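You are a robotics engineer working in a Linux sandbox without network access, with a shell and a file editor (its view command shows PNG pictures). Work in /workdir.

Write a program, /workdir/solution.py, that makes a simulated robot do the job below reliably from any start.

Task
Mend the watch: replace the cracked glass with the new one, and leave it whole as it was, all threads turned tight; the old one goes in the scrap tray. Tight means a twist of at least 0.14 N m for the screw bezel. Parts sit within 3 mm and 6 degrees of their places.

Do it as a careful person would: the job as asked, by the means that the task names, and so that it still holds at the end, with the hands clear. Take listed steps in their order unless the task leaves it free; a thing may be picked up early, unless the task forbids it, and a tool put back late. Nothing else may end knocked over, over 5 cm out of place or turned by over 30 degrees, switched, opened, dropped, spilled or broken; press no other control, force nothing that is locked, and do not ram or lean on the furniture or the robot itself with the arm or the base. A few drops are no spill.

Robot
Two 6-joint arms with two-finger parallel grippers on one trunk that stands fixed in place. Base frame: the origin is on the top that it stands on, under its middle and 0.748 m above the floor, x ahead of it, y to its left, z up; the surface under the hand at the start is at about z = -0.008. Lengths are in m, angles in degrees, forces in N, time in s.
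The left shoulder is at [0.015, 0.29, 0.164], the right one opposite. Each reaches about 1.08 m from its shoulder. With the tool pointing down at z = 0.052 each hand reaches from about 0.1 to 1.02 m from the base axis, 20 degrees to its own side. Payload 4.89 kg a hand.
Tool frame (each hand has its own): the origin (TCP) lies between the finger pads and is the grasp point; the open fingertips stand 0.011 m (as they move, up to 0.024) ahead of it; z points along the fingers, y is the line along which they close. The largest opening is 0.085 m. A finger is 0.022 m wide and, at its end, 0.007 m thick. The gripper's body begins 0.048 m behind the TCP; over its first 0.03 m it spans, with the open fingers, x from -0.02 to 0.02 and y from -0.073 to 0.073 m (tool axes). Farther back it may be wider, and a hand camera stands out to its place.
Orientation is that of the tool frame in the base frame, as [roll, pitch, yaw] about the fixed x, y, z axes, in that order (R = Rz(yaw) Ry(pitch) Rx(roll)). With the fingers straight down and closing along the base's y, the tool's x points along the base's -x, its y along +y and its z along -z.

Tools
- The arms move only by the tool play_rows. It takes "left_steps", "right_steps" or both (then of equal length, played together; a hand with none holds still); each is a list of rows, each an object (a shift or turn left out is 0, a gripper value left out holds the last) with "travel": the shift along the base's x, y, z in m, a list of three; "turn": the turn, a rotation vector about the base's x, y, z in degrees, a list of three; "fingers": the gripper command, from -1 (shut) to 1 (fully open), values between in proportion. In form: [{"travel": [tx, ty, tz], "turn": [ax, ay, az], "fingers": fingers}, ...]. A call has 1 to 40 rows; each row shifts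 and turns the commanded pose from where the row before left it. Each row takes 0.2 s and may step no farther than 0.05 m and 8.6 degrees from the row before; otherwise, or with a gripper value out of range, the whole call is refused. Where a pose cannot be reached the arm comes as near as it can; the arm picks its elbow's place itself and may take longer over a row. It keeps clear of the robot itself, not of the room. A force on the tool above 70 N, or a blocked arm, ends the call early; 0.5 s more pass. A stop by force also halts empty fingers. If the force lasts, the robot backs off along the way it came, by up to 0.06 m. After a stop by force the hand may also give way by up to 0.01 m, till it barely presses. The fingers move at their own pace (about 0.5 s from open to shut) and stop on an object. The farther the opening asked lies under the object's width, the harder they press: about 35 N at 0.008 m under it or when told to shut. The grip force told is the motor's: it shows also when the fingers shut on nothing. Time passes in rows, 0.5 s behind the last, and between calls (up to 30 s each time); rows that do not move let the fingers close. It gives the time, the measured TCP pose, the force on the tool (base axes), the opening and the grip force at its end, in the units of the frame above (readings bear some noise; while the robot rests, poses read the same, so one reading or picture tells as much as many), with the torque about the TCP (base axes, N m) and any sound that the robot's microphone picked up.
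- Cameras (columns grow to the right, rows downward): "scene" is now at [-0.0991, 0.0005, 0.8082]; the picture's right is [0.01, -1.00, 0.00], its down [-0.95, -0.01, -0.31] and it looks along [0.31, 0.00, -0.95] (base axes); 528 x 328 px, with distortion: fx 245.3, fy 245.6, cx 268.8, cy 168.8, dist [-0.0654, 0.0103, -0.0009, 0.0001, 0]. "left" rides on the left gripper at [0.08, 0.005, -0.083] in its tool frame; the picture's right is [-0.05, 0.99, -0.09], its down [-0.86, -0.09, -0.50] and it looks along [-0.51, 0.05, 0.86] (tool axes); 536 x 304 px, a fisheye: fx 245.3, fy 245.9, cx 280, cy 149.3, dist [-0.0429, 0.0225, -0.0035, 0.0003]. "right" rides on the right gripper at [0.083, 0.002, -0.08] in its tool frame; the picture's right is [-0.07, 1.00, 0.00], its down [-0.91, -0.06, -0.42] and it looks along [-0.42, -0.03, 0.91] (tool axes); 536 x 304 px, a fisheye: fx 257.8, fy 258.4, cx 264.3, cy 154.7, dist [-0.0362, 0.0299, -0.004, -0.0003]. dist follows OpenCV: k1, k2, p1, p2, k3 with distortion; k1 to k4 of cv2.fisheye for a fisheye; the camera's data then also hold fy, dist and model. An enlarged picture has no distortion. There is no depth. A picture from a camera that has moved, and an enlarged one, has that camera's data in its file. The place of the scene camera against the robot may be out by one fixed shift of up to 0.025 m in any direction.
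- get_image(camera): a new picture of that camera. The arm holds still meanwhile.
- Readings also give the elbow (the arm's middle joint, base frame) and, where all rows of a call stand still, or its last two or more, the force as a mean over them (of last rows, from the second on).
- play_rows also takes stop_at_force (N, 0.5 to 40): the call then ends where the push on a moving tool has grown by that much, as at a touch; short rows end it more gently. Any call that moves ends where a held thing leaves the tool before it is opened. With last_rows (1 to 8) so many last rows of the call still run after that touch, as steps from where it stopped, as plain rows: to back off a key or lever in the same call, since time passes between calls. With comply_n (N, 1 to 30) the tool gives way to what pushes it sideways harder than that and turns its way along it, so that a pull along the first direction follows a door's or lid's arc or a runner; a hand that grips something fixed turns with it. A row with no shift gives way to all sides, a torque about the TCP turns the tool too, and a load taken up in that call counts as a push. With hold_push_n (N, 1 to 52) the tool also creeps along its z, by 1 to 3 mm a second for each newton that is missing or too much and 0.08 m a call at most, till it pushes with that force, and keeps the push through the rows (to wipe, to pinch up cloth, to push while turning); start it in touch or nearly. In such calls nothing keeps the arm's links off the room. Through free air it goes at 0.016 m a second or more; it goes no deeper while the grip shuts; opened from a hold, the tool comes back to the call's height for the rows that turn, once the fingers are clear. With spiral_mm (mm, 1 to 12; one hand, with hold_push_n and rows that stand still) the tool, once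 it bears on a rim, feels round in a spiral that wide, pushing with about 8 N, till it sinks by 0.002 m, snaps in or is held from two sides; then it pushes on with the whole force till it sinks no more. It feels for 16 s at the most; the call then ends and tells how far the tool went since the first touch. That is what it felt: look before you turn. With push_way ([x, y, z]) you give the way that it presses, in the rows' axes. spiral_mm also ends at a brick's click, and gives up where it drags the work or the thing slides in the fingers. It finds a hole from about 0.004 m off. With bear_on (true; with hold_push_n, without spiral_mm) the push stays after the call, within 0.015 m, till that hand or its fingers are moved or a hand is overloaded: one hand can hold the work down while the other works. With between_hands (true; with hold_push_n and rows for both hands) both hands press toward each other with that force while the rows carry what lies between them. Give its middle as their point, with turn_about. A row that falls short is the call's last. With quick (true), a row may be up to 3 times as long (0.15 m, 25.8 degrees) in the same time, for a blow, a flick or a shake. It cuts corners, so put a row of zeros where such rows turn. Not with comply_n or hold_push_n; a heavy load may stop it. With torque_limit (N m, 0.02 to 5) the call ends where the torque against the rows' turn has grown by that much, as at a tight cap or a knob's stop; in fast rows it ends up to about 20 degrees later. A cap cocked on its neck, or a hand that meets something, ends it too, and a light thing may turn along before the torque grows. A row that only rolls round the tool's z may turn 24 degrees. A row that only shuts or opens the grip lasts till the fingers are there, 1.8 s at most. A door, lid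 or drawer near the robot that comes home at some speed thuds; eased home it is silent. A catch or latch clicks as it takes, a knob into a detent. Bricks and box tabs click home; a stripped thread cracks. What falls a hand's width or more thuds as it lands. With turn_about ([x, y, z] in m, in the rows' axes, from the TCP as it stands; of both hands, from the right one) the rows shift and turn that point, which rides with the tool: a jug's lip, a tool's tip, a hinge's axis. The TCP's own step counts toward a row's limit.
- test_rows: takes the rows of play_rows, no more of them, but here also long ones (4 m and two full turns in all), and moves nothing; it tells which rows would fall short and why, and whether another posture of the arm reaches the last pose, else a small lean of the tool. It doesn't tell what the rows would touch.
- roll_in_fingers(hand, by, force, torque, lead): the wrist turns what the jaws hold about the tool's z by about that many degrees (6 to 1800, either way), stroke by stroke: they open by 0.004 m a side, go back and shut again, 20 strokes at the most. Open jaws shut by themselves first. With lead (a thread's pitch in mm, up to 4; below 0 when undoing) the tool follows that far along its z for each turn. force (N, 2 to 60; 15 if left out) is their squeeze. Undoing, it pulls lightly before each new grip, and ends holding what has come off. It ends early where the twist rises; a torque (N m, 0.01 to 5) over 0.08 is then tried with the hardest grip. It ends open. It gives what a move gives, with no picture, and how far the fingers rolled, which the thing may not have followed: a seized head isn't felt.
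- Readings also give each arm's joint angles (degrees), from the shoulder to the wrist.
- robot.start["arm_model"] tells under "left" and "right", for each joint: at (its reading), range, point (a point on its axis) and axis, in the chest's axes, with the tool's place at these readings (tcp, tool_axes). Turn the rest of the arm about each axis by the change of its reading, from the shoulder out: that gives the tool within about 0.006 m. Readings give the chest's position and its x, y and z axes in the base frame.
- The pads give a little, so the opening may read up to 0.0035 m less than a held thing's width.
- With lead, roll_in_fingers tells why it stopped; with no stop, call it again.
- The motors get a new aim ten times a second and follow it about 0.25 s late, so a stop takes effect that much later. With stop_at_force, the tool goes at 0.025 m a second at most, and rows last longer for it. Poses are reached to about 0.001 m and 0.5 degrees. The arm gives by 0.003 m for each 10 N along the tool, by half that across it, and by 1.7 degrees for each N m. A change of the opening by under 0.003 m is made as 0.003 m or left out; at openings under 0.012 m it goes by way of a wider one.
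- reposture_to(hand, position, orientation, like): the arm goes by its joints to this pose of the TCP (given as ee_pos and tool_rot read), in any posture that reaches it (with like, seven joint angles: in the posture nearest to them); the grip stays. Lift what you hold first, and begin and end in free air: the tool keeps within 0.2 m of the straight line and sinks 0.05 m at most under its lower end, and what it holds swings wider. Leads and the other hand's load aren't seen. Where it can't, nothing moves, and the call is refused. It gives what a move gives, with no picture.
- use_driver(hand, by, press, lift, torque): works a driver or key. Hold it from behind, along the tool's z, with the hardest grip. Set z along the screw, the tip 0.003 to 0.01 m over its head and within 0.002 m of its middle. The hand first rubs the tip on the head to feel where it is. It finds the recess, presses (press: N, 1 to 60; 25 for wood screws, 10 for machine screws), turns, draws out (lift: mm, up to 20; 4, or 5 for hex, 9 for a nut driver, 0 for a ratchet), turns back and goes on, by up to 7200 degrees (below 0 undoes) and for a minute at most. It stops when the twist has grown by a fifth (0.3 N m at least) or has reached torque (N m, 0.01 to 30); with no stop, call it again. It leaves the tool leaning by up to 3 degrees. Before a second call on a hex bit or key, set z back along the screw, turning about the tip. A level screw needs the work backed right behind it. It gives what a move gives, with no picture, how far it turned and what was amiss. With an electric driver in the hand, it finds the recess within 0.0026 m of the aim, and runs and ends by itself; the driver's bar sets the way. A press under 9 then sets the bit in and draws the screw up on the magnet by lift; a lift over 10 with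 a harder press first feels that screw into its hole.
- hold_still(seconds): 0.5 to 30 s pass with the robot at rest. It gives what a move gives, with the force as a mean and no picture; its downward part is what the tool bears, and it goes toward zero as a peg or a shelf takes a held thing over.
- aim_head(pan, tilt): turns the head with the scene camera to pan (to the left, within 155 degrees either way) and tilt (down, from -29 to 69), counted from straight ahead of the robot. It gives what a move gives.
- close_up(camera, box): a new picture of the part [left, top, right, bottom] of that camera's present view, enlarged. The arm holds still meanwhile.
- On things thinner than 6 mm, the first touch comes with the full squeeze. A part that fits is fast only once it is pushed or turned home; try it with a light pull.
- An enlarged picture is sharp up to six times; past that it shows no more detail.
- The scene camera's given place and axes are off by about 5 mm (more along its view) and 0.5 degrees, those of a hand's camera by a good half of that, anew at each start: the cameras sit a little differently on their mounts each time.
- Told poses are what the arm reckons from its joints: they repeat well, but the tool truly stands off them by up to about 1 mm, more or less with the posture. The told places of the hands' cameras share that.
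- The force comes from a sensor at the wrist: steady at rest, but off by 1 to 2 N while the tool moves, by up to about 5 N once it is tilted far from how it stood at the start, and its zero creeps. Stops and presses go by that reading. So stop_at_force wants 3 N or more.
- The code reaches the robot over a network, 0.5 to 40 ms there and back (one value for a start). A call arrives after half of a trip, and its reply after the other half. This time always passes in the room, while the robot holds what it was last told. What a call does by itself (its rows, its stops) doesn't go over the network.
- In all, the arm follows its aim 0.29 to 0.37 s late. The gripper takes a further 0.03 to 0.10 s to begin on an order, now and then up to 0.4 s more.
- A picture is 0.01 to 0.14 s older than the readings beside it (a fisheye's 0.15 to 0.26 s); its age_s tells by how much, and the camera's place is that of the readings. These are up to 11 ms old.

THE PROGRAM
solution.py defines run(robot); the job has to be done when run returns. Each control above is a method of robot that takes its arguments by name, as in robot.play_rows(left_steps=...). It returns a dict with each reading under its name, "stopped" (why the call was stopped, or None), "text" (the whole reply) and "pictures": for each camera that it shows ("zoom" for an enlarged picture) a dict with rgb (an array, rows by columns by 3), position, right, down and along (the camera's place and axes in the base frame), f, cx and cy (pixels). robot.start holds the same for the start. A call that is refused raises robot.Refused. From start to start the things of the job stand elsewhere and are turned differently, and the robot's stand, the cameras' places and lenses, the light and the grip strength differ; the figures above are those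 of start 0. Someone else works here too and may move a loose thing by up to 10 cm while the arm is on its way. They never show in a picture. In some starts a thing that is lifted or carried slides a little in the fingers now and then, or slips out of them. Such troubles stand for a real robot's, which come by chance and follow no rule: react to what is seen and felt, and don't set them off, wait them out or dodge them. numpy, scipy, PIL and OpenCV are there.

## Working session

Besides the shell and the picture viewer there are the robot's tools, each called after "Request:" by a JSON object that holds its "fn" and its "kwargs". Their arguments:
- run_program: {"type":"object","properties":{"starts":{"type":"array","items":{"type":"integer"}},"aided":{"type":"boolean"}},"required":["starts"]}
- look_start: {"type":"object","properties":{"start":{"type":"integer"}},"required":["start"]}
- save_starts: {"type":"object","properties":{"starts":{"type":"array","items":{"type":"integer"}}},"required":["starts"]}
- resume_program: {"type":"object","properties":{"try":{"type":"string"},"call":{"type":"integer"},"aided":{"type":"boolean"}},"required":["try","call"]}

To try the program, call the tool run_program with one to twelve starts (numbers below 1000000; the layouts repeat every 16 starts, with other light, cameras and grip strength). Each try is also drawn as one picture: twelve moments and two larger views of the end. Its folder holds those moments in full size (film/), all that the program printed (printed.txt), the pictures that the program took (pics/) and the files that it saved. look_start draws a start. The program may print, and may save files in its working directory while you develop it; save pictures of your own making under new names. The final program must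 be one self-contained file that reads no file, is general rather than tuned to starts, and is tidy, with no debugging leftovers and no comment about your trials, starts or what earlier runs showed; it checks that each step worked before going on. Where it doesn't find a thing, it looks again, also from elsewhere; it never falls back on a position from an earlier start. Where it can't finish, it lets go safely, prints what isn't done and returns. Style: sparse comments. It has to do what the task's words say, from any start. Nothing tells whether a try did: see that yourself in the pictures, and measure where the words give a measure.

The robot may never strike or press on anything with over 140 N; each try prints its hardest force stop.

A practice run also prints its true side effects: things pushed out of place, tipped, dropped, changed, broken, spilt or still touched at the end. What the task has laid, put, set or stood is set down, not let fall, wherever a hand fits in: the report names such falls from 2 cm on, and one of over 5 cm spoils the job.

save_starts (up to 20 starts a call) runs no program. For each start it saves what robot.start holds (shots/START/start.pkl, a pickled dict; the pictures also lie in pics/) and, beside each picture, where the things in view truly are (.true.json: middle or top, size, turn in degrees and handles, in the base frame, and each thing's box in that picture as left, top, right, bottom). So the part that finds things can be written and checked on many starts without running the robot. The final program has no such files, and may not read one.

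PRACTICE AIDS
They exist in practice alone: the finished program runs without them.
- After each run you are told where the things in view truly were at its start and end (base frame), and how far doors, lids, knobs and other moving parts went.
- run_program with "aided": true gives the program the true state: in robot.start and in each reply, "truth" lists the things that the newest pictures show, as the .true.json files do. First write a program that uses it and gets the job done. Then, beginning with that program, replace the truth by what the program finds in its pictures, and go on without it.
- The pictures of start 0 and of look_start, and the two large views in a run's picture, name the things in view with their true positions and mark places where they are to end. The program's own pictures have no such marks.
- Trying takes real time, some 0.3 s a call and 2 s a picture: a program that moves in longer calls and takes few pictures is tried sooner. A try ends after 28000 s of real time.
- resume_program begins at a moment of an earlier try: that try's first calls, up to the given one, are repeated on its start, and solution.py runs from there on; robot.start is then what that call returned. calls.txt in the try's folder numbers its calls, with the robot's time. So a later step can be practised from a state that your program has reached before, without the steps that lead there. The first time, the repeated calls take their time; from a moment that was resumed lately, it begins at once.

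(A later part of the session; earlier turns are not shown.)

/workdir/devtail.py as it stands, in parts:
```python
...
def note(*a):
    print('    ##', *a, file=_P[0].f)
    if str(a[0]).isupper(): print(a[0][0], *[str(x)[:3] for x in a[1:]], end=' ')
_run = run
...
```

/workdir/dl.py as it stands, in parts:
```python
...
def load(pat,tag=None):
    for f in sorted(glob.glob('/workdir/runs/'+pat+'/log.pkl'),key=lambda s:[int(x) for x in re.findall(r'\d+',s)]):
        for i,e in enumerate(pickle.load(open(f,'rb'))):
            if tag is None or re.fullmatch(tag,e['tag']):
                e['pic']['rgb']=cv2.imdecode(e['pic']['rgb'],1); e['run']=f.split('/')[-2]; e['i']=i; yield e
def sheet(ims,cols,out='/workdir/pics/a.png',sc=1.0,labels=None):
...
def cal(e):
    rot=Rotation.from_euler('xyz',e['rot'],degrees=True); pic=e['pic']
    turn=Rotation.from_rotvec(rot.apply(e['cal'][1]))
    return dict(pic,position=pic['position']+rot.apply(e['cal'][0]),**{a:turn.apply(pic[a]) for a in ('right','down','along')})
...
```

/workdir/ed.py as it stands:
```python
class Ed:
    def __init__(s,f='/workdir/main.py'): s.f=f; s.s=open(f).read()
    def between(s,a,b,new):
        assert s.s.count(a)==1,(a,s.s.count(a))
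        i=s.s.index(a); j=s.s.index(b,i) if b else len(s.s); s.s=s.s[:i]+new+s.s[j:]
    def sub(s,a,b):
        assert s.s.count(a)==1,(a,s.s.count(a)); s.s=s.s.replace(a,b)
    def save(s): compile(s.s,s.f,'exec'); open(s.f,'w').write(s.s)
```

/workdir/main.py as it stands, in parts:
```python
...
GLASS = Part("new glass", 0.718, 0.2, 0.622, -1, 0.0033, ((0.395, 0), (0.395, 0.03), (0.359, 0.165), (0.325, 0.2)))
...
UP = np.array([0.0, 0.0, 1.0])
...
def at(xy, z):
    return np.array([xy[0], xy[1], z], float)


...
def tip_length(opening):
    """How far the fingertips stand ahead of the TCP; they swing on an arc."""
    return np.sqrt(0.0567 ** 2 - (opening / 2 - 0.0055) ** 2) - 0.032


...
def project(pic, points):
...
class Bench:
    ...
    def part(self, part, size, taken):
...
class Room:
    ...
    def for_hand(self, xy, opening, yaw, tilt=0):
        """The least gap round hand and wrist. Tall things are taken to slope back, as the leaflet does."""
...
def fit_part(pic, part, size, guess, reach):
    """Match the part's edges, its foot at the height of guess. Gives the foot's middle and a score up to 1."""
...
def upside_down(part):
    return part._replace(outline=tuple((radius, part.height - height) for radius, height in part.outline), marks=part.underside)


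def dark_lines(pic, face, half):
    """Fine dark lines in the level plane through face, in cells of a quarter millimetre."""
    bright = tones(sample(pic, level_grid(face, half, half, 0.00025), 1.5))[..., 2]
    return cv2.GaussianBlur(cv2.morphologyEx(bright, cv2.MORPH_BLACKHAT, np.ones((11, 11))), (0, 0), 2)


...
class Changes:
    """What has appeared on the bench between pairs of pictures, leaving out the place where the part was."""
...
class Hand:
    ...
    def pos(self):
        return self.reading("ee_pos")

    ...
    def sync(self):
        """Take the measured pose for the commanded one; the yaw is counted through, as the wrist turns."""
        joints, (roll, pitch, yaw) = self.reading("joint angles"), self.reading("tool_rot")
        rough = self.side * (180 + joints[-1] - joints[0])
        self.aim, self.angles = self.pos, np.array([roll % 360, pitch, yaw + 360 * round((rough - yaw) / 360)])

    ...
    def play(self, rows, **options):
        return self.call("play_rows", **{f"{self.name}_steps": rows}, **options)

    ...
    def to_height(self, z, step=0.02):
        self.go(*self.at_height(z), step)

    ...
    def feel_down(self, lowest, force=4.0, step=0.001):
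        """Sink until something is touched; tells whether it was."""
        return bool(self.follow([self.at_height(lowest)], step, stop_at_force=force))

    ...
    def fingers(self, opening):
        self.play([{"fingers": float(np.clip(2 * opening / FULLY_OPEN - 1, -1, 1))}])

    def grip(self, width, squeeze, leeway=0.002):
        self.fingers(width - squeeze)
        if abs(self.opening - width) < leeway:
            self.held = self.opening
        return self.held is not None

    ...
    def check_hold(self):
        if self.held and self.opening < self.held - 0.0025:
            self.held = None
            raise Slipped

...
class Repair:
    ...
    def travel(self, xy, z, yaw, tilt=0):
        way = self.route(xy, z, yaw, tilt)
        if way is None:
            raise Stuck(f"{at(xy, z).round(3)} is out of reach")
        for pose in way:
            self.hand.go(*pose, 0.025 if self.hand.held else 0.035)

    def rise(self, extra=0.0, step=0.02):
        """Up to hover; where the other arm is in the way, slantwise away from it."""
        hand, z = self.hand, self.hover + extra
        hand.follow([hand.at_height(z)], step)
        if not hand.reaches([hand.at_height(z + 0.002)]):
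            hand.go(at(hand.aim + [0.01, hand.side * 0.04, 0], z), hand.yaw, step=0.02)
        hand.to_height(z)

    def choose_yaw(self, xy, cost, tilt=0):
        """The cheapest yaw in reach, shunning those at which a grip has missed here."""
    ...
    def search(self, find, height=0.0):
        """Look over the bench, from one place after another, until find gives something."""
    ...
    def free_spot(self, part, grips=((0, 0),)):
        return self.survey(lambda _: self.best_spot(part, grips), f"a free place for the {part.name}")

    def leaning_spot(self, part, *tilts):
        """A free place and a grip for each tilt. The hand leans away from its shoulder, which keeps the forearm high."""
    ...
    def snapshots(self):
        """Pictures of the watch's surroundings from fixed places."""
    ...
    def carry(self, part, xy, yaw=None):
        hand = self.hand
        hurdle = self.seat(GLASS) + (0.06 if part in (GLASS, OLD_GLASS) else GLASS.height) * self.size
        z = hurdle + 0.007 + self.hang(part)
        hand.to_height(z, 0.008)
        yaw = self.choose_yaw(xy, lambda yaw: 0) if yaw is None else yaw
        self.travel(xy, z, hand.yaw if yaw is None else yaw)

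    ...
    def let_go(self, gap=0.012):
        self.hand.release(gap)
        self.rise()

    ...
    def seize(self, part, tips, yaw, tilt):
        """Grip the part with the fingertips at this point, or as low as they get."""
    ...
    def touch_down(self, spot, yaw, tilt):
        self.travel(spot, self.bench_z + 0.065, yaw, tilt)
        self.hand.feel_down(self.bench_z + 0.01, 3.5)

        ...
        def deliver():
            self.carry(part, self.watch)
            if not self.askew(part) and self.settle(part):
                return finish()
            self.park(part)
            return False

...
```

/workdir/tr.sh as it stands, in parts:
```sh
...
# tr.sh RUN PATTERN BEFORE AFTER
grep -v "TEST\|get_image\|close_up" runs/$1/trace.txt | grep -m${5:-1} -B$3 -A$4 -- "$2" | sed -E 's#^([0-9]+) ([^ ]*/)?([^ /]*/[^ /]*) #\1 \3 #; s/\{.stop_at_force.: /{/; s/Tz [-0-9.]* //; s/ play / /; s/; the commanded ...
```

```bash
cd /workdir; grep -v "TEST\|get_image\|close_up\|snapshots\|search" runs/047_start4/trace.txt | grep -A50 "injected ring" | sed -E 's#^([0-9]+) ([^ ]*/)?([^ /]*/[^ /]*) #\1 \3 #; s/\{.stop_at_force.: /{/; s/Tz [-0-9.]* //; s/ play / /; s/; the commanded.*//; s/stopped in row//; s/\[-?1[78][0-9]\.[0-9], (-?[0-9.]+, -?[0-9.]+)\] F/[\1] F/' | cut -c1-160 | head -55; tail -1 runs/047_start4/trace.txt
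cat > t15.py <<'E'
from dl import *
ims=[]
for r in ('047_start8','047_start4'):
    es=list(load(r,'.*locate/snapshots.*'))
    for e in es[-3:]:
        import main as M
        uv=M.project(cal(e),np.array(e['truth']['sealing ring']['centre'])).astype(int)
        im=np.pad(e['pic']['rgb'],((100,100),(100,100),(0,0)))[uv[1]:uv[1]+200,uv[0]:uv[0]+200]
        ims.append(cv2.resize(im,None,fx=2,fy=2))
sheet(ims,3)
E
python t15.py
```

```text
    ## injected ring
    ## SLIPPED ring
459 move/let_go  t590 l [211.8, 84.0, 71.9] [-0.2, 9.9] F [-0.9, 0.1, 0.1] op 62.9 0.1  
460 let_go/rise  t591 l [212.7, 84.3, 85.7] [0.3, 9.9] F [-0.2, 0.1, -0.3] op 62.9 0.0  
462 let_go/rise  t592 l [212.4, 84.4, 85.8] [0.2, 9.9] F [-0.2, 0.2, -0.2] op 62.9 0.0  
    ## fallen ring [0.8, 0.94, 0.92, 0.82, 1.05] [215.  74.  30.] [0.35 0.52 0.78]
533 rescue/seize  t636 l [220.2, -0.1, 279.8] [0.3, 0.0] F [-0.5, 0.3, 0.4] op 67.2 0.1  
535 seize/travel  t638 l [215.2, 74.7, 85.3] [0.3, 60.1] F [-0.4, 0.2, 0.0] op 67.2 0.1  
536 seize/travel  t639 l [215.3, 74.2, 81.2] [0.3, 60.0] F [-0.7, 0.2, 0.5] op 67.2 0.1  
537 rescue/seize {4.0} t645 l [215.5, 73.5, 47.7] [0.3, 60.0] F [-0.5, 0.5, 1.1] op 67.2 0.5 STOP 
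    ## seize stopped 1.7
538 rescue/seize  t646 l [215.0, 73.5, 55.9] [-0.2, 60.0] F [-0.1, 0.3, 0.3] op 67.2 0.1  
539 rescue/seize  t647 l [214.7, 74.4, 57.4] [-0.2, 60.0] F [-3.1, 1.8, 4.0] op 46.1 23.5  
        > sealing ring [216, 76, 34] 35 -24.0
        > cracked glass [191, 55, 37] 0 -34.0
540 seize/rise  t648 l [215.1, 73.6, 69.4] [-0.2, 60.0] F [0.0, 0.4, 0.3] op 39.2 0.1 STOP [' 4 (left hand): the held thing left the tool
        > sealing ring [228, 87, 19] 40 -17.0
    ## SLIPPED ring
541 move/let_go  t650 l [215.1, 73.7, 69.4] [-0.2, 59.9] F [-0.1, 0.2, -0.1] op 59.2 0.0  
        > sealing ring [233, 84, 12] 46 -29.0
542 let_go/rise  t650 l [214.8, 73.9, 85.8] [-0.2, 59.9] F [-0.2, 0.6, -0.6] op 59.2 0.0  
544 let_go/rise  t651 l [214.9, 73.8, 85.9] [-0.2, 59.9] F [-0.3, 0.6, -0.6] op 59.2 0.1  
    ## fallen ring [1.13, 1.14, 1.13, 0.71, 1.09] [232.  85.  15.] [0.76 0.14 0.64]
585 rescue/seize  t675 l [219.5, 0.5, 280.4] [-0.1, 0.3] F [-0.4, 0.9, 0.4] op 66.8 0.0  
587 seize/travel  t677 l [232.2, 84.5, 85.5] [-0.2, 15.0] F [0.0, 0.3, 0.1] op 66.8 0.0  
588 seize/travel  t678 l [232.3, 84.3, 67.0] [-0.2, 15.0] F [-0.3, 0.5, 0.6] op 66.8 0.1  
589 rescue/seize {4.0} t682 l [232.5, 84.2, 46.6] [-0.2, 15.0] F [-0.6, 1.3, 1.7] op 66.8 0.0 STOP 
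    ## seize stopped 14.9
590 rescue/seize  t683 l [232.6, 84.0, 54.9] [0.2, 15.0] F [-0.2, 0.3, -0.4] op 66.8 0.1  
591 rescue/seize  t684 l [232.7, 84.7, 54.6] [0.2, 15.0] F [-0.5, 0.3, -0.3] op 38.8 0.2  
    ## SLIPPED ring
592 move/let_go  t685 l [232.7, 84.7, 54.6] [0.2, 15.0] F [-0.4, 0.3, -0.5] op 58.8 0.1  
593 let_go/rise  t686 l [232.4, 84.6, 85.0] [0.1, 15.0] F [-1.2, -0.1, 0.0] op 58.8 0.0  
595 let_go/rise  t687 l [232.3, 84.7, 85.2] [0.1, 15.0] F [-0.9, 0.0, 0.2] op 58.8 0.1  
    ## fallen ring [1.12, 1.13, 1.12, 0.94, 0.92] [232.  85.  16.] [0.74 0.09 0.66]
666 rescue/seize  t730 l [220.1, 0.5, 279.8] [0.3, 0.2] F [-0.1, 0.4, 0.0] op 67.6 0.0  
668 seize/travel  t732 l [232.0, 85.1, 85.7] [0.3, -14.8] F [-0.6, 0.0, 0.4] op 67.6 0.1  
669 seize/travel  t733 l [231.7, 85.3, 67.0] [0.3, -14.7] F [-0.9, 0.5, 0.5] op 67.6 0.0  
670 rescue/seize {4.0} t737 l [232.7, 84.9, 49.2] [0.3, -14.7] F [0.1, 0.0, 1.9] op 67.6 0.6 STOP 
    ## seize stopped 17.1
671 rescue/seize  t738 l [232.7, 85.2, 57.9] [-0.3, -14.7] F [-0.4, -0.2, 0.2] op 67.6 0.1  
672 rescue/seize  t739 l [232.7, 85.2, 57.9] [-0.3, -14.7] F [-0.4, -0.4, 0.2] op 38.4 0.2  
    ## SLIPPED ring
673 move/let_go  t740 l [232.7, 85.1, 57.8] [-0.3, -14.7] F [-0.4, -0.2, 0.0] op 58.4 0.1  
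674 let_go/rise  t741 l [232.3, 85.4, 86.0] [-0.3, -14.7] F [-0.4, 0.0, -0.1] op 58.4 0.0  
676 let_go/rise  t742 l [232.4, 85.4, 85.9] [-0.2, -14.7] F [-0.5, 0.0, -0.3] op 58.4 0.1  
    ## fallen ring [1.13, 1.13, 1.13, 0.73, 1.09] [231.  84.  15.] [0.78 0.1  0.61]
709 rescue/seize  t767 l [219.9, 0.0, 280.0] [-0.1, -0.3] F [-0.8, 0.3, 0.3] op 66.8 0.0  
711 seize/travel  t770 l [231.1, 85.0, 85.3] [-0.3, 14.7] F [-0.5, 0.0, 0.4] op 66.8 0.0  
712 seize/travel  t770 l [231.5, 84.9, 66.3] [-0.3, 14.7] F [-0.2, 0.4, 1.1] op 66.8 0.2  
713 rescue/seize {4.0} t774 l [231.6, 84.5, 46.7] [-0.3, 14.7] F [-0.5, 0.9, 1.7] op 66.8 0.2 STOP 
watch [0.19141609 0.0544126 ] top 0.04558540340383777 bench -0.0071145965961622315 size 0.0607961973696199
```

View /workdir/pics/a.png

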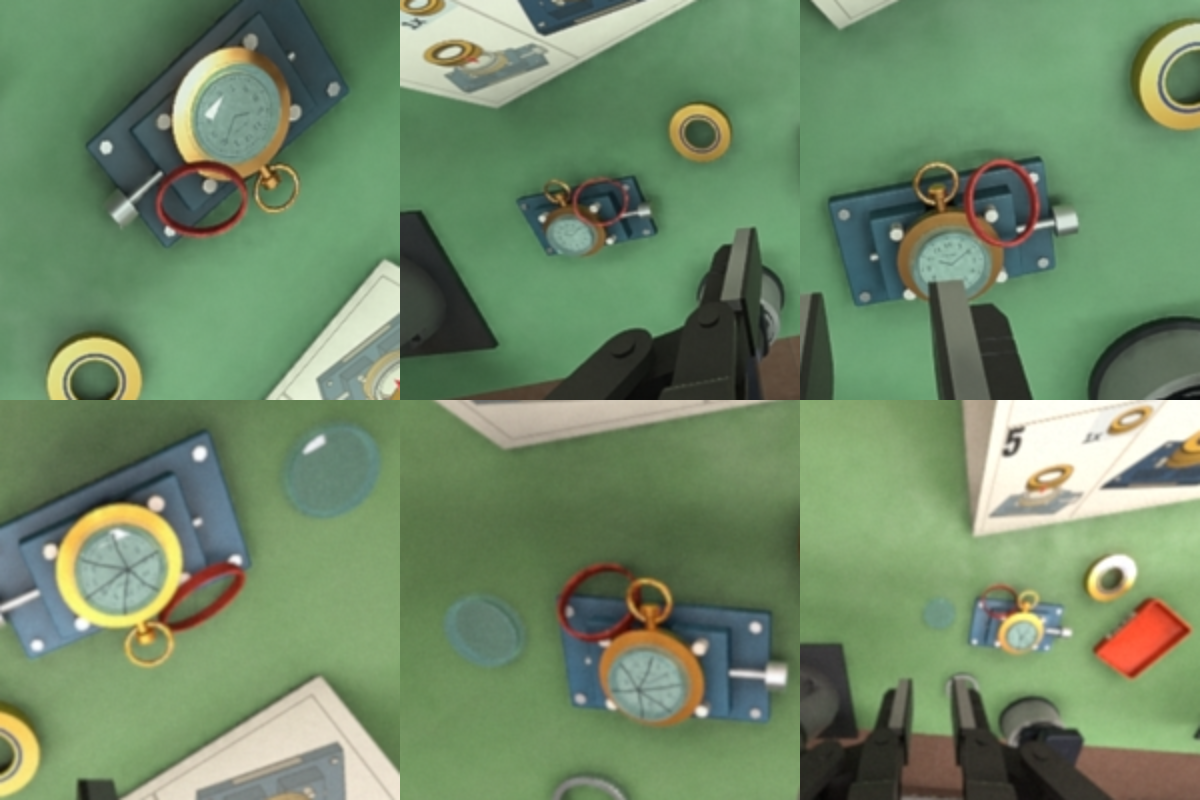

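```bash
cd /workdir; cp main.py main_v3.py; cat > e1.py <<'E'
from ed import Ed
e=Ed()
e.sub('''        for xy in taken:
            score[np.linalg.norm(self.points[..., :2] - xy, axis=-1) < 0.02] = 0''','''        for xy, extent in taken:
            score[np.linalg.norm(self.points[..., :2] - xy, axis=-1) < extent] = 0''')
e.sub('''        taken = [xy for other, xy in self.places.items() if other != part]
        return self.search(lambda view: view.part(part, self.size, [self.watch, *taken]))''','''        taken = [(self.watch, 0.02), (self.hand.foot, 0.15), (self.spare.foot, 0.15)]
        taken += [(xy, 0.02) for other, xy in self.places.items() if other != part]
        return self.search(lambda view: view.part(part, self.size, taken))''')
e.sub('95) > 0.08','95) > 0.045')
e.between('    def seize(self','    def touch_down','''    def seize(self, width, tips, yaw, tilt):
        """Grip something of this width with the fingertips at this point, or as low as they get."""
        hand = self.hand
        dip = 0.011 * np.sin(np.radians(tilt))
        tips = at(tips - pointing_down(yaw).apply([dip, 0, 0]), max(tips[2], self.bench_z + 0.0012 + abs(dip)))
        tcp = tips - pointing_down(yaw, tilt).apply(tip_length(width) * UP)
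        hand.fingers(width + 0.02)
        self.travel(tcp, tcp[2] + 0.035, yaw, tilt)
        if hand.feel_down(tcp[2], step=0.0015):
            note("seize stopped", round(1e3 * (hand.pos[2] - tcp[2]), 1))
            hand.to_height(hand.aim[2] + 0.0025 + tip_length(width - 0.01) - tip_length(hand.opening))
        self.misses.append((tips, yaw))
        if not hand.grip(width, 0.01, min(0.007, width - 0.0008)):
            raise Slipped
        self.rise(0.02, 0.004)
        self.misses.pop()

''')
e.between('    def rescue(self','    def turn_over','''    def drag(self, centre, outward):
        """Slide the part away from the watch under the fingertips."""
        hand = self.hand
        yaw = self.choose_yaw(centre, lambda yaw: -abs(pointing_down(yaw).apply([0, 0.02, 0]) @ outward))
        if yaw is not None:
            hand.fingers(0)
            self.travel(centre, centre[2] + 0.06, yaw)
            hand.feel_down(self.bench_z + 0.026, step=0.0015)
            note("drag", hand.play([{"travel": (0.0015 * outward).tolist()}] * 30, hold_push_n=3, stop_at_force=10)["stopped"])
            hand.sync()
        raise Slipped

    def rescue(self, part, centre, axis):
        """Lay the part flat on a free place, which is returned. It is gripped across, or else by its wall on either side."""
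        outward = unit(at(centre[:2] - self.watch, 0))
        sides = (0, 1, -1, None) if part.hole > 0 else (0, 0, None)
        side = sides[self.rescues % len(sides)]
        self.rescues += 1
        note("R", side)
        if side is None:
            self.drag(centre, outward)
        spot, *grips = self.leaning_spot(part, -30, 30) if axis[2] < 0.4 else [self.free_spot(part, [(0, -15), (0, 15)])]
        width, facing, aside = part.width * self.size, axis, side * (part.width / 2 + part.hole) * self.size / 2
        if side:
            width, facing = width / 2 - part.hole * self.size + 0.003, unit(at(axis, 0) + 0.1 * outward)
        tips = centre + aside * np.cross(facing, UP) - 0.005 * UP

        def cost(yaw):
            slope = abs(pointing_down(yaw).apply([0, 1, 0]) @ facing)
            return 0.04 * slope ** 1.5 - 0.3 * min(self.room.for_hand(tips, width + 0.016, yaw), 0.007)

        for tilt in (0, -12, 12, -20, 20):
            yaw = self.choose_yaw(tips, cost, tilt)
            if yaw is not None:
                break
        else:
            raise Slipped
        self.seize(width, tips, yaw, tilt)
        (ahead, _, down), (_, aside, _) = pointing_down(yaw).inv().apply([axis, tips - centre])
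        tilt -= np.degrees(np.arctan2(ahead, -down))
        yaw, tilt = grips[int(tilt > 0)] if grips else (0, np.clip(tilt, -15, 15))
        self.touch_down(spot + pointing_down(yaw).apply([0, aside, 0])[:2], yaw, tilt)
        self.let_go()
        return spot

''')
e.sub('''        self.seize(part, foot, yaw, 0)''','''        self.seize(width, foot, yaw, 0)''')
e.sub('''        self.seize(part, at(spot, self.bench_z), *first)''','''        self.seize(width, at(spot, self.bench_z), *first)''')
e.sub('''        hand = self.hand
        spot, first, second =''','''        hand, width = self.hand, part.width * self.size
        spot, first, second =''')
e.sub(''', -1)) * part.width * self.size / 2''',''', -1)) * width / 2''')
e.sub('''def pointing_down(''','''def unit(vector):
    return vector / np.linalg.norm(vector)


def pointing_down(''')
e.sub('''        self.places, self.levels, self.misses = {}, {}, []''','''        self.places, self.levels, self.misses, self.rescues = {}, {}, [], 0''')
e.sub('''        searches = 0
''','''        searches = self.rescues = 0
''')
e.sub('''"""The part is no longer in the fingers."""''','''"""The part is not in the fingers, and has to be found anew."""''')
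e.save()
E
python e1.py
cat > exp_drop.py <<'E'
def _experiment(p):
    TN = {'lid':'watch lid','bezel':'screw bezel','ring':'sealing ring'}
    rng = np.random.default_rng(int(abs(p.start['left_ee_pos'][0])*1e4) + int(p.start['pictures']['left']['rgb'].sum()) % 1000)
    find = Changes.find
    def t_find(c, room):
        r = find(c, room); t = p.truth[TN.get(c.part.name, c.part.name)]
        print('F%s' % t['tilt'], None if r is None else round(1e3*np.linalg.norm(r[0]-t['centre'])), end=' ')
        return r
    turn = Repair.turn_over
    def t_turn(*a):
        print('flip', end=' '); turn(*a)
    move = Repair.move
    seen = set()
    def t_move(j, part, deliver):
        left = [0 if part in seen or part == GLASS else 2]; seen.add(part)
        def d():
            if not left[0]: return deliver()
            left[0] -= 1; h = j.hand
            a, r = rng.uniform(-2.2, 0.7) * h.side, rng.uniform(0.02, 0.055)
            j.carry(part, j.watch + r*np.array([np.cos(a), np.sin(a)]))
            w = h.opening; h.fingers(w+0.008); h.fingers(w-0.006)
            print('|', part.name[:3], round(r*1e3), end=' '); note('injected', part.name)
            j.rescues = 0
            h.check_hold()
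        move(j, part, d)
    Repair.move, Changes.find, Repair.turn_over = t_move, t_find, t_turn
    _run(p)
E
cat main.py devtail.py exp_drop.py > solution.py; python -c "import solution"
```

```text
(no output)
```

Request:
{"fn": "run_program", "kwargs": {"starts": [2,4,8,11,6,9], "aided": true}}

```text
start 2: the program ran to its end; ended at 1830 s after 1507 calls; force stops 0; side effects: none; picture: runs/048_start2/film.png
truly, at the start (base frame, m): new glass middle [0.11, -0.012, 0.005], turned 168.0 degrees; sealing ring middle [0.164, 0.111, 0.038], turned -88.0 degrees; watch lid middle [0.164, 0.111, 0.04], turned -88.0 degrees; cracked glass middle [0.164, 0.111, 0.039], turned -88.0 degrees; scrap tray top [0.184, -0.187, 0.003], turned -105.0 degrees; leaflet middle [0.432, 0.18, 0.138], turned -105.0 degrees
truly, at the end (base frame, m): 
| lid 45 S lid flip F0 4 R 0 | lid 45 S lid flip S lid F180 2 R 0 flip | bez 29 S bez F48 1 R 0 | bez 54 S bez F180 1 R 0 flip | rin 39 S rin F47 1 R 0 | rin 27 S rin F35 2 R 0 | cra 38 S cra F36 2 R 0 S cra F36 2 R 0 S cra | cra 37 S cra F180 3 R 0 The watch is mended.

start 4: the program ran to its end; ended at 1827 s after 1649 calls; force stops 0; side effects: none; picture: runs/048_start4/film.png
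truly, at the start (base frame, m): new glass middle [0.21, 0.168, -0.001], turned -158.0 degrees; sealing ring middle [0.191, 0.055, 0.035], turned -95.0 degrees; watch lid middle [0.191, 0.055, 0.038], turned -95.0 degrees; cracked glass middle [0.191, 0.055, 0.037], turned -95.0 degrees; scrap tray top [0.167, -0.139, -0.003], turned 146.0 degrees; leaflet middle [0.452, -0.083, 0.136], turned -81.0 degrees
truly, at the end (base frame, m): 
| lid 40 S lid F47 5 R 0 | lid 44 S lid flip F0 4 R 0 | bez 32 S bez F37 3 R 0 | bez 35 S bez F42 3 R 0 S bez F42 3 R 1 | rin 43 S rin F39 3 R 0 S rin F39 4 R 1 | rin 44 S rin | cra 54 S cra F179 4 R 0 S cra F179 4 R 0 S cra F179 4 R Non S cra F179 220 R 0 F180 5 R 0 | cra 49 S cra F171 253 R 0 Stopped: cannot get the cracked glass to its place. Not done: scrap the cracked glass, fit the new glass, fit the ring, screw the bezel tight, click the lid on.

start 8: the program ran to its end; ended at 1555 s after 2156 calls; force stops 0; side effects: none; picture: runs/048_start8/film.png
truly, at the start (base frame, m): new glass middle [0.137, 0.003, -0.001], turned 32.0 degrees; watch lid middle [0.136, 0.148, 0.038], turned -84.0 degrees; cracked glass middle [0.136, 0.148, 0.037], turned -84.0 degrees; scrap tray top [0.178, -0.148, -0.002], turned -93.0 degrees; leaflet middle [0.416, 0.049, 0.116], turned -69.0 degrees
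truly, at the end (base frame, m): new glass middle [0.137, 0.003, -0.001], turned 32.0 degrees; sealing ring middle [0.234, 0.094, -0.003], turned -178.0 degrees; screw bezel middle [0.046, -0.176, -0.002], turned -98.0 degrees; watch lid middle [0.222, 0.008, 0.001], turned -142.0 degrees; cracked glass middle [0.071, -0.229, -0.001], turned -153.0 degrees; scrap tray top [0.178, -0.148, -0.002], turned -93.0 degrees; scrap tray middle [0.178, -0.148, 0.003], turned -93.0 degrees; white frame middle [0.35, -0.879, 0.015], turned -84.0 degrees; frame rest middle [0.348, -0.879, 0.001], turned -84.0 degrees; lens rest middle [0.458, -0.867, 0.003], turned -84.0 degrees; leaflet middle [0.416, 0.049, 0.116], turned -69.0 degrees
| lid 24 S lid R 0 S lid F36 4 R 1 S lid | bez 37 S bez F31 1 R 0 | bez 33 S bez F42 4 R 0 S bez F46 2 R 1 | rin 29 S rin F37 3 R 0 | rin 34 S rin F0 5 R 0 S rin | cra 26 S cra R 0 S cra F16 1 R 0 | cra 48 S cra F41 3 R 0 S cra F41 3 R 0 S cra F41 3 R Non S cra F41 2 R 0 S cra F40 2 R 0 S cra F40 3 R Non S cra F41 2 R 0 S cra F41 2 R 0 S cra F41 2 R Non S cra F41 11 R 0 S cra F41 11 R 0 S cra Stopped: cannot get the cracked glass to its place. Not done: scrap the cracked glass, fit the new glass, fit the ring, screw the bezel tight, click the lid on.

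start 11: the program ran to its end; ended at 1725 s after 1354 calls; force stops 0; side effects: none; picture: runs/048_start11/film.png
truly, at the start (base frame, m): new glass middle [0.257, 0.044, 0.004], turned 126.0 degrees; sealing ring middle [0.204, -0.07, 0.036], turned 97.0 degrees; watch lid middle [0.204, -0.07, 0.038], turned 97.0 degrees; cracked glass middle [0.204, -0.07, 0.037], turned 97.0 degrees; scrap tray top [0.163, 0.232, 0.002], turned 91.0 degrees
truly, at the end (base frame, m): 
| lid 31 S lid flip F0 3 R 0 | lid 44 S lid flip F0 5 R 0 | bez 48 S bez flip F0 2 R 0 | bez 22 S bez flip F0 2 R 0 | rin 36 S rin | rin 54 S rin F0 5 R 0 | cra 47 S cra | cra 30 S cra F180 3 R 0 The watch is mended.

start 6: the program ran to its end; ended at 2046 s after 1841 calls; force stops 1, the hardest at 70 N; side effects: hunter scrap was pushed out of place; picture: runs/048_start6/film.png
truly, at the start (base frame, m): new glass middle [0.165, 0.071, 0.006], turned -9.0 degrees; sealing ring middle [0.094, 0.115, 0.04], turned -97.0 degrees; watch lid middle [0.094, 0.115, 0.042], turned -97.0 degrees; cracked glass middle [0.094, 0.115, 0.041], turned -97.0 degrees; scrap tray top [0.115, -0.11, 0.004], turned 30.0 degrees; leaflet middle [0.38, 0.096, 0.136], turned -108.0 degrees
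truly, at the end (base frame, m): new glass middle [0.177, 0.068, 0.006], turned -10.0 degrees; sealing ring middle [-0.026, 0.167, 0.003], turned 173.0 degrees; screw bezel middle [0.165, -0.008, 0.005], turned -142.0 degrees; watch lid middle [0.206, 0.175, 0.007], turned 27.0 degrees; cracked glass middle [0.132, -0.237, 0.01], turned -151.0 degrees; scrap tray top [0.13, -0.217, 0.004], turned 33.0 degrees; scrap tray middle [0.13, -0.217, 0.009], turned 33.0 degrees; leaflet middle [0.38, 0.096, 0.136], turned -108.0 degrees; lens rest middle [0.179, -0.946, 0.009], turned -97.0 degrees
| lid 31 S lid flip F0 2 R 0 | lid 35 S lid flip F0 2 R 0 | bez 38 S bez F46 2 R 0 | bez 48 S bez F180 2 R 0 flip | rin 39 S rin F33 1 R 0 S rin F33 2 R 1 | rin 25 S rin F37 0 R 0 | cra 46 S cra | cra 36 S cra F158 2 R 0 F180 5 R 0 F180 6 R Non S cra F180 20 R 0 S cra F180 21 R 0 S cra F180 20 R Non S cra F180 47 R 0 S cra F180 49 R 0 S cra F180 47 R Non S cra F180 74 R 0 S cra F180 70 R 0 S cra Stopped: cannot get the cracked glass to its place. Not done: scrap the cracked glass, fit the new glass, fit the ring, screw the bezel tight, click the lid on.

start 9: the program ran to its end; ended at 778 s after 677 calls; force stops 2, the hardest at 83 N; side effects: none; picture: runs/048_start9/film.png
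truly, at the start (base frame, m): new glass middle [0.284, -0.009, -0.004], turned -99.0 degrees; sealing ring middle [0.196, 0.131, 0.031], turned -97.0 degrees; watch lid middle [0.196, 0.131, 0.034], turned -97.0 degrees; cracked glass middle [0.196, 0.131, 0.033], turned -97.0 degrees; scrap tray top [0.17, -0.138, -0.006], turned -92.0 degrees; leaflet middle [0.551, -0.034, 0.134], turned -90.0 degrees
truly, at the end (base frame, m): new glass middle [0.284, -0.009, -0.004], turned -99.0 degrees; sealing ring middle [0.195, 0.13, 0.031], turned -94.0 degrees; screw bezel middle [0.235, 0.115, 0.017], turned 92.0 degrees; watch lid middle [0.135, -0.001, -0.003], turned 145.0 degrees; cracked glass middle [0.196, 0.131, 0.033], turned -93.0 degrees; scrap tray top [0.17, -0.138, -0.006], turned -92.0 degrees; scrap tray middle [0.17, -0.138, -0.001], turned -92.0 degrees; leaflet middle [0.551, -0.034, 0.134], turned -90.0 degrees; lens rest middle [0.28, -0.931, 0.0], turned -97.0 degrees; white frame middle [0.173, -0.918, 0.011], turned -97.0 degrees; frame rest middle [0.171, -0.918, -0.002], turned -97.0 degrees
| lid 23 S lid F46 9 R 0 | lid 28 S lid F21 3 R 0 | bez 31 S bez F35 0 R 0 | bez 37 S bez F53 2 R 0 S bez F57 2 R 1 S bez F59 2 R -1 S bez F60 2 R Non S bez F60 2 R 0 Stopped: the left hand did not get to [0.228 0.119 0.101] (stopped in row 3 (left hand): the force on the tool passed its limit at 70 N (the readings are from after the stop); the commanded pose is now the measured one). Not done: unscrew the bezel, take off the ring, scrap the cracked glass, fit the new glass, fit the ring, screw the bezel tight, click the lid on.
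```

```bash
cd /workdir; cat > tn.sh <<'E'
#!/bin/bash
# tn.sh RUN FROMPATTERN NTH KEEP N
awk -v p="$2" -v n=$3 '$0~p{c++} c>=n' runs/$1/trace.txt | grep -v "TEST\|get_image\|close_up" | grep -- "$4" | sed -E 's#^([0-9]+) ([^ ]*/)?([^ /]*/[^ /]*) #\1 \3 #; s/\{.stop_at_force.: /{/; s/Tz [-0-9.]* //; s/ play / /; s/; the commanded.*//; s/stopped in row//; s/\[-?1[78][0-9]\.[0-9], (-?[0-9.]+, -?[0-9.]+)\] F/[\1] F/; s/.stops so far[^N]*N.//' | cut -c1-${6:-150} | head -${5:-50}
E
chmod +x tn.sh; ./tn.sh 048_start4 "injected cracked" 1 "##\|> cracked\|rescue/seize\|rescue/drag" 60; echo; ./tn.sh 048_start6 "injected cracked" 2 "##\|> cracked\|> scrap" 36
```

```text
    ## injected cracked glass
    ## SLIPPED cracked glass
    ## fallen cracked glass [0.86, 0.86, 0.86, 0.52, 0.39] [313. -40.   1.] [0.03 0.11 0.99]
    ## R 0
1289 rescue/seize  t1481 l [219.8, 0.4, 280.1] [0.2, -0.1] F [-0.4, 0.8, 0.3] op 64.0 0.2  
1291 seize/travel  t1483 l [313.8, -39.5, 85.8] [0.3, 59.9] F [-1.1, 0.6, 0.4] op 64.0 0.0  
1292 seize/travel  t1484 l [313.3, -39.2, 53.5] [0.2, 59.8] F [-0.3, 0.3, 0.0] op 64.0 0.1  
1293 rescue/seize {4.0} t1488 l [313.2, -39.9, 33.8] [0.2, 59.8] F [-1.1, 0.5, -0.1] op 64.0 0.0 STOP 
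    ## seize stopped 15.1
1294 rescue/seize  t1489 l [313.1, -39.9, 42.1] [0.0, 59.8] F [-0.4, 0.2, -0.4] op 64.0 0.1  
1295 rescue/seize  t1490 l [313.1, -39.9, 42.1] [0.0, 59.8] F [-0.5, 0.2, -0.4] op 33.2 0.0  
    ## SLIPPED cracked glass
    ## on bench cracked glass [ 0.3133 -0.0386 -0.0071] 0.64 0.73
    ## lines 0.033
    ## fallen cracked glass [0.94, 0.94, 0.94, 0.42, 0.44] [314. -40.   2.] [-0.11  0.11  0.99]
    ## R 0
1346 rescue/seize  t1527 l [220.2, 0.2, 279.4] [-0.1, 0.4] F [-0.4, 0.8, -0.2] op 63.6 0.1  
1348 seize/travel  t1529 l [314.4, -38.8, 85.3] [-0.1, -29.9] F [-0.4, 0.8, 0.4] op 63.6 0.0  
1349 seize/travel  t1530 l [313.6, -39.2, 55.1] [-0.2, -29.9] F [-0.7, 0.4, 0.7] op 63.6 0.1  
1350 rescue/seize {4.0} t1535 l [313.4, -39.6, 26.3] [-0.2, -29.8] F [-0.4, 0.5, 1.4] op 63.6 0.0 STOP 
    ## seize stopped 6.7
1351 rescue/seize  t1536 l [313.8, -39.5, 34.6] [0.2, -29.9] F [-0.4, 0.6, -0.3] op 63.6 0.1  
1352 rescue/seize  t1537 l [313.9, -39.5, 34.5] [0.3, -29.8] F [-0.4, 0.3, -0.4] op 33.6 0.0  
    ## SLIPPED cracked glass
    ## on bench cracked glass [ 0.2108  0.1682 -0.0071] 0.69 0.41
    ## lines 0.031
    ## fallen cracked glass [0.94, 0.94, 0.94, 0.41, 0.82] [314. -38.   3.] [-0.13  0.12  0.98]
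    ## R None
1385 rescue/drag  t1568 l [250.0, 180.0, 269.7] [0.2, 0.3] F [-0.7, 0.0, 0.3] op 0.0 29.2  
1387 drag/travel  t1571 l [313.9, -37.9, 85.5] [0.3, 29.8] F [-0.6, 0.3, -0.1] op 0.0 29.7  
1388 drag/travel  t1572 l [313.6, -37.9, 62.2] [0.3, 29.8] F [-0.6, 0.8, 0.3] op 0.0 29.1  
1389 rescue/drag {4.0} t1578 l [314.4, -38.1, 19.6] [0.3, 29.8] F [-1.1, 0.6, 2.5] op 0.0 29.8  
        > cracked glass [316, -39, -1] 180 -73.0
1390 rescue/drag {'hold_push_n': 3, 'stop_at_force': 10} t1585 l [350.0, -65.0, 20.0] [-0.1, 30.0] F [-2.4, 1.5, 3.3] op 0.0 30.0  
        > cracked glass [345, -60, -1] 180 -78.0
    ## drag None
    ## SLIPPED cracked glass
        > cracked glass [350, -65, -1] 180 -83.0
        > cracked glass [350, -65, 63] 180 -83.0
        > cracked glass [219, 0, 258] 180 -113.0
        > cracked glass [220, 0, 258] 179 -113.0
        > cracked glass [200, 100, 178] 179 -113.0
    ## on bench cracked glass [ 0.2098  0.0966 -0.0071] 0.19 0.17
    ## fallen cracked glass [1.05, 1.05, 1.05, 0.46, 0.75] [285. 204.   3.] [-0.08 -0.17  0.98]
    ## R 0
1449 rescue/seize  t1624 l [220.0, -0.2, 279.5] [0.3, 0.2] F [-0.6, 0.7, 0.1] op 63.6 0.0  
1451 seize/travel  t1627 l [284.2, 204.3, 85.3] [0.3, 75.1] F [-1.1, 0.2, 0.6] op 63.6 0.0  
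1452 seize/travel  t1628 l [284.6, 203.9, 55.0] [0.1, 75.1] F [-1.4, 0.7, 0.1] op 63.6 0.1  
1453 rescue/seize {4.0} t1633 l [284.9, 203.9, 20.0] [0.2, 75.1] F [-0.6, 0.1, 0.6] op 63.6 0.1  
1454 rescue/seize  t1634 l [284.9, 203.8, 20.5] [0.1, 75.1] F [-0.6, 0.1, 2.1] op 47.6 40.2  
        > cracked glass [285, 208, -1] 179 115.0
1455 seize/rise  t1639 l [284.3, 203.8, 105.5] [0.2, 75.1] F [-0.5, 0.2, 0.1] op 47.6 39.8  
        > cracked glass [285, 208, 84] 179 115.0
1457 seize/rise  t1640 l [284.6, 203.8, 105.4] [0.2, 75.1] F [-0.8, 0.2, 0.1] op 47.6 39.9  
        > cracked glass [62, -216, 84] 169 40.0
        > cracked glass [63, -215, 36] 169 40.0
        > cracked glass [63, -216, 2] 169 40.0
        > cracked glass [62, -216, -1] 180 39.0
    ## on bench cracked glass [ 0.0584 -0.217  -0.0071] 0.68 0.81
    ## lines 0.017

    ## injected cracked glass
    ## SLIPPED cracked glass
    ## fallen cracked glass [0.8, 0.8, 0.8, 0.33, 0.25] [50. 49. 12.] [-0.11 -0.34  0.93]
    ## R 0
        > cracked glass [49, 48, 11] 158 -19.0
        > cracked glass [50, 50, 92] 138 -22.0
        > cracked glass [50, 49, 92] 137 -22.0
        > cracked glass [202, -39, 91] 126 -69.0
        > cracked glass [27, -208, 92] 141 -67.0
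        > cracked glass [27, -207, 47] 141 -67.0
        > cracked glass [27, -207, 16] 141 -67.0
    ## on bench cracked glass [ 0.029  -0.2065 -0.0003] 0.59 0.68
    ## lines 0.075
        > cracked glass [32, -207, 6] 180 -64.0
        > cracked glass [32, -207, 51] 180 -64.0
        > cracked glass [122, -108, 51] 180 -94.0
    ## tray [ 0.1147 -0.1096] 0.2 0.204
        > cracked glass [122, -108, 26] 180 -94.0
        > cracked glass [122, -109, 10] 180 -94.0
    ## lines 0.035
    ## fallen cracked glass [1.03, 1.03, 1.03, 0.69, 0.95] [ 124. -105.   13.] [0.25 0.32 0.91]
    ## R 0
        > cracked glass [121, -108, 10] 180 -94.0
        > cracked glass [121, -108, 88] 180 -94.0
        > cracked glass [39, -224, 87] 165 -137.0
        > cracked glass [39, -224, 43] 165 -138.0
        > cracked glass [40, -224, 9] 165 -138.0
    ## on bench cracked glass [ 0.0385 -0.2235 -0.0003] 0.61 0.68
    ## lines 0.06
        > cracked glass [41, -224, 6] 180 -139.0
        > cracked glass [41, -224, 50] 180 -139.0
        > cracked glass [121, -109, 50] 180 -169.0
    ## tray [ 0.1147 -0.1096] 0.199 0.204
        > cracked glass [122, -108, 25] 180 -169.0
        > cracked glass [122, -109, 10] 180 -169.0
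    ## lines 0.033
```

```bash
cd /workdir; ./tn.sh 048_start8 "injected cracked" 2 "## [Rsd]\|> cracked\|rescue/seize.*4.0\|rescue/drag.*{\|rescue/seize.*op [345]" 40 130; echo; ./tn.sh 048_start9 "injected bezel" 2 "## [Rsd]\|> screw\|rescue/seize.*4.0\|rescue/drag.*{\|rescue/seize.*op [0-5]\|seize/rise" 40 130
cat > t15.py <<'E'
from dl import *
import main as M,sys
ims=[]
for a in sys.argv[1:]:
    r,nm,k=a.split(':'); k=int(k)
    es=list(load(r,'.*locate/snapshots.*'))
    for e in (es+[0]*3)[k*3-3*(k<0):][:3]:
        uv=M.project(cal(e),np.array(e['truth'][TN.get(nm,nm)]['centre'])).astype(int)
        im=np.pad(e['pic']['rgb'],((70,70),(70,70),(0,0)))[uv[1]:uv[1]+140,uv[0]:uv[0]+140]
        ims.append(cv2.resize(im,None,fx=2,fy=2))
sheet(ims,3)
E
python t15.py "048_start8:cracked glass:-4" 048_start9:bezel:-1
```

```text
    ## R 0
1430 rescue/seize {4.0} t1057 l [165.3, 117.5, 47.6] [0.0, -29.9] F [0.8, -0.1, 1.4] op 63.7 0.2 STOP 
    ## seize stopped 7.7
1432 rescue/seize  t1060 l [165.2, 118.0, 56.2] [0.2, -29.8] F [0.1, 1.1, 4.3] op 32.7 5.5  
    ## R 0
1484 rescue/seize  t1088 l [220.0, 0.5, 280.2] [-0.1, -0.1] F [1.6, 1.7, 0.9] op 64.0 0.0  
1488 rescue/seize {4.0} t1095 l [165.2, 117.7, 52.3] [-0.1, -0.1] F [2.8, -0.9, 2.3] op 64.0 0.2 STOP 
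    ## seize stopped 12.9
1489 rescue/seize  t1096 l [164.8, 117.5, 61.0] [0.1, -0.1] F [1.1, -0.2, 0.7] op 64.0 0.0  
1490 rescue/seize  t1097 l [164.8, 117.5, 61.0] [0.2, -0.1] F [1.4, -0.5, 0.8] op 34.0 0.0  
    ## R None
1545 rescue/drag {4.0} t1146 l [164.8, 117.1, 60.5] [0.2, 45.0] F [1.6, 0.0, 2.2] op 0.0 33.9 STOP 
        > cracked glass [166, 116, 24] 41 -34.0
1546 rescue/drag {'hold_push_n': 3, 'stop_at_force': 10} t1152 l [194.7, 84.6, 52.9] [0.2, 45.0] F [0.9, 0.1, 0.8] op 0.0 34.1  
        > cracked glass [165, 116, 24] 41 -33.0
    ## drag None
    ## R 0
1598 rescue/seize  t1179 l [220.0, -0.1, 279.8] [0.0, 0.2] F [1.7, -0.3, 1.3] op 64.0 0.0  
1600 seize/travel  t1183 l [164.4, 117.7, 85.1] [-0.1, 120.3] F [1.6, -0.4, 0.7] op 64.0 0.0  
1601 seize/travel  t1184 l [164.3, 117.6, 75.2] [-0.2, 120.2] F [1.6, -0.1, 1.9] op 64.0 0.2  
1602 rescue/seize {4.0} t1189 l [165.2, 117.3, 43.6] [-0.1, 120.2] F [1.6, -0.1, 2.3] op 64.0 0.3 STOP 
    ## seize stopped 3.1
1603 rescue/seize  t1190 l [164.9, 117.6, 51.7] [-0.1, 120.2] F [0.6, -0.3, 0.8] op 64.0 0.0  
1604 rescue/seize  t1192 l [165.1, 117.7, 52.7] [-0.2, 120.2] F [0.9, -0.1, 4.3] op 37.5 20.2  
        > cracked glass [167, 117, 24] 42 -34.0
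1605 seize/rise  t1193 l [164.9, 117.5, 62.9] [0.0, 120.2] F [1.1, -0.2, 1.2] op 33.5 0.0 STOP [' 4 (left hand): the held thing le
        > cracked glass [168, 116, 23] 40 -32.0
    ## R 0
1721 rescue/seize {4.0} t1250 l [168.0, 117.7, 47.5] [0.1, -30.1] F [1.2, -1.0, 2.3] op 63.7 0.2 STOP 
    ## seize stopped 7.7
1723 rescue/seize  t1252 l [167.8, 118.1, 55.8] [0.0, -30.1] F [0.9, -1.0, 2.1] op 33.5 0.5  
    ## R None
1748 rescue/drag {4.0} t1283 l [166.9, 118.5, 60.6] [0.1, 45.3] F [1.8, -0.9, 2.1] op 0.0 33.9 STOP 
        > cracked glass [168, 117, 23] 41 -33.0
1749 rescue/drag {'hold_push_n': 3, 'stop_at_force': 10} t1290 l [199.5, 88.3, 50.5] [0.1, 45.3] F [1.3, -0.8, 0.9] op 0.0 34.0  
    ## drag None
    ## R 0
1855 rescue/seize  t1338 l [199.8, 99.8, 199.9] [-0.2, 0.1] F [1.3, -0.4, 1.5] op 64.0 0.1  
1857 seize/travel  t1339 l [167.6, 118.7, 85.8] [0.0, 30.1] F [1.6, -0.5, 0.8] op 64.0 0.1  
1858 seize/travel  t1340 l [167.3, 119.7, 75.2] [0.0, 29.9] F [1.4, -0.9, 1.2] op 64.0 0.0  

    ## R 0
472 rescue/seize {4.0} t586 l [239.1, 126.8, 30.7] [0.0, 0.1] F [-0.2, -0.3, 0.8] op 73.6 0.0  
473 rescue/seize  t587 l [239.1, 126.8, 30.8] [0.0, 0.1] F [-1.1, 0.5, 2.0] op 52.8 31.0  
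        > screw bezel [238, 127, 14] 53 94.0
474 seize/rise  t590 l [238.8, 127.1, 79.7] [0.0, 0.1] F [0.6, -0.5, 0.7] op 43.6 0.1 STOP [' 13 (left hand): the held thing left 
        > screw bezel [237, 130, 15] 58 87.0
        > screw bezel [236, 131, 15] 57 84.0
    ## R 1
535 rescue/seize  t635 l [219.9, -0.1, 279.7] [0.1, 0.2] F [0.3, 0.1, 0.1] op 27.2 0.1  
537 seize/travel  t637 l [239.0, 105.0, 80.8] [0.2, 0.2] F [0.5, 0.0, 1.6] op 27.2 0.1  
538 seize/travel  t638 l [239.3, 104.6, 70.3] [0.1, 0.2] F [-0.4, 0.6, 0.9] op 27.2 0.1  
539 rescue/seize {4.0} t642 l [239.1, 104.2, 48.4] [0.1, 0.2] F [0.4, -0.3, 1.3] op 27.2 0.1 STOP 
        > screw bezel [236, 130, 15] 58 70.0
    ## seize stopped 12.8
540 rescue/seize  t643 l [239.1, 104.3, 51.3] [0.1, 0.2] F [-0.3, 0.6, 1.0] op 27.2 0.0  
        > screw bezel [236, 129, 15] 58 70.0
541 rescue/seize  t644 l [239.0, 104.3, 51.3] [0.1, 0.2] F [-0.5, 0.5, 0.9] op 0.0 27.1  
        > screw bezel [236, 125, 15] 59 71.0
    ## R -1
572 rescue/seize  t671 l [219.5, 0.2, 280.0] [-0.1, -0.3] F [0.1, 0.6, 0.7] op 27.9 0.1  
574 seize/travel  t674 l [243.7, 148.3, 81.4] [0.1, -15.1] F [-0.2, 0.2, 0.6] op 27.9 0.0  
575 seize/travel  t674 l [243.4, 148.4, 70.9] [0.1, -15.0] F [0.4, 0.1, 1.3] op 27.9 0.0  
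576 rescue/seize {4.0} t678 l [243.7, 148.3, 54.9] [0.0, -15.0] F [-0.1, 0.2, 0.8] op 27.9 0.2 STOP 
        > screw bezel [235, 127, 15] 59 82.0
    ## seize stopped 19.2
577 rescue/seize  t678 l [243.9, 148.1, 57.1] [0.0, -15.0] F [-0.5, 0.1, 0.3] op 27.9 0.0  
        > screw bezel [235, 127, 15] 60 82.0
578 rescue/seize  t680 l [243.9, 148.3, 58.2] [0.3, -15.0] F [0.2, 0.1, 0.6] op 0.0 31.3  
    ## R None
633 rescue/drag {4.0} t728 l [234.3, 125.8, 58.0] [-0.1, 75.1] F [-0.1, 0.1, 0.9] op 0.0 30.6 STOP 
        > screw bezel [235, 129, 15] 60 72.0
634 rescue/drag {'hold_push_n': 3, 'stop_at_force': 10} t735 l [279.4, 119.7, 42.6] [-0.1, 75.1] F [0.8, 0.1, 1.6] op 0.0 30.3  
    ## drag None
    ## R 0
666 rescue/seize  t761 l [219.7, -0.6, 279.9] [0.0, 0.0] F [-0.2, 0.6, 0.8] op 74.4 0.0  
668 seize/travel  t763 l [234.2, 127.7, 81.2] [0.0, -29.8] F [0.0, 0.3, 0.3] op 74.4 0.0  
669 seize/travel  t764 l [234.0, 128.4, 67.2] [0.1, -29.8] F [0.2, -0.5, 1.3] op 74.4 0.1  
670 rescue/seize {4.0} t769 l [234.3, 128.0, 32.7] [0.0, -29.8] F [-0.4, 0.4, -0.1] op 74.4 0.0  
671 rescue/seize  t771 l [229.1, 118.6, 36.9] [0.0, -30.0] F [-23.5, -33.8, 13.5] op 50.1 28.9  
        > screw bezel [235, 115, 17] 71 92.0
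```

View /workdir/pics/a.png

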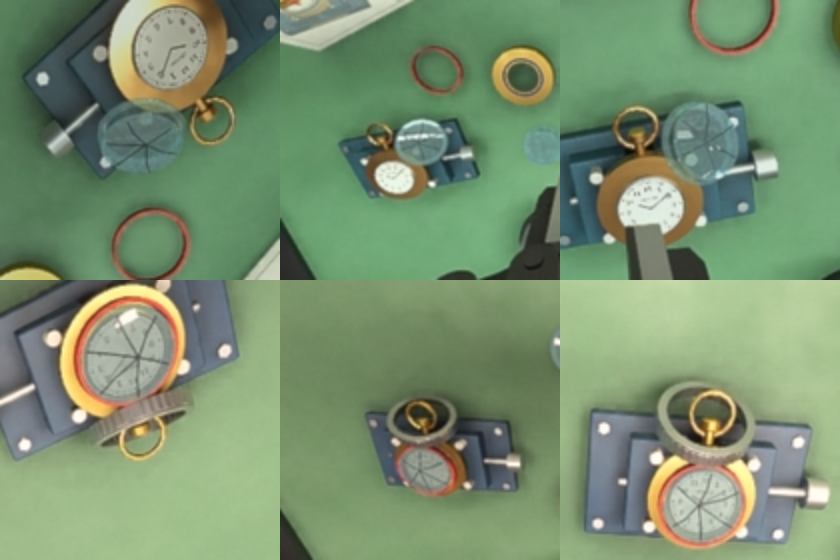

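```bash
cd /workdir; cat > t16.py <<'E'
from dl import *
import main as M
M.note=lambda *a: None
for e in load('04[5-8]_*','.*put_in_tray:zoom'):
    pic=cal(e); g=M.at(e['pos'],e['bench']+0.004); t=e['truth']['cracked glass']
    f=[M.fit_part(pic,p,e['size'],g,0.008) for p in (M.GLASS,M.upside_down(M.GLASS))]
    print(e['run'],t['tilt'],[round(float(x[1]),2) for x in f],round(float(np.percentile(M.dark_lines(pic,e['pos']-0.018*M.UP,0.008),95)),3),end=' | ')
E
python t16.py
```

```text
046_start0 0 [0.81, 0.49] 0.087 | 046_start1 0 [0.87, 0.59] 0.082 | 046_start2 0 [0.87, 0.62] 0.076 | 046_start7 0 [0.85, 0.51] 0.061 | 046_start11 180 [0.16, 0.1] 0.05 | 047_start1 0 [0.86, 0.59] 0.087 | 047_start8 0 [0.88, 0.56] 0.061 | 047_start12 0 [0.88, 0.62] 0.057 | 047_start13 0 [0.87, 0.64] 0.062 | 048_start2 180 [0.79, 0.88] 0.073 | 048_start6 180 [0.77, 0.86] 0.079 | 048_start6 180 [0.77, 0.86] 0.076 | 048_start11 180 [0.09, 0.05] 0.081 | 
```

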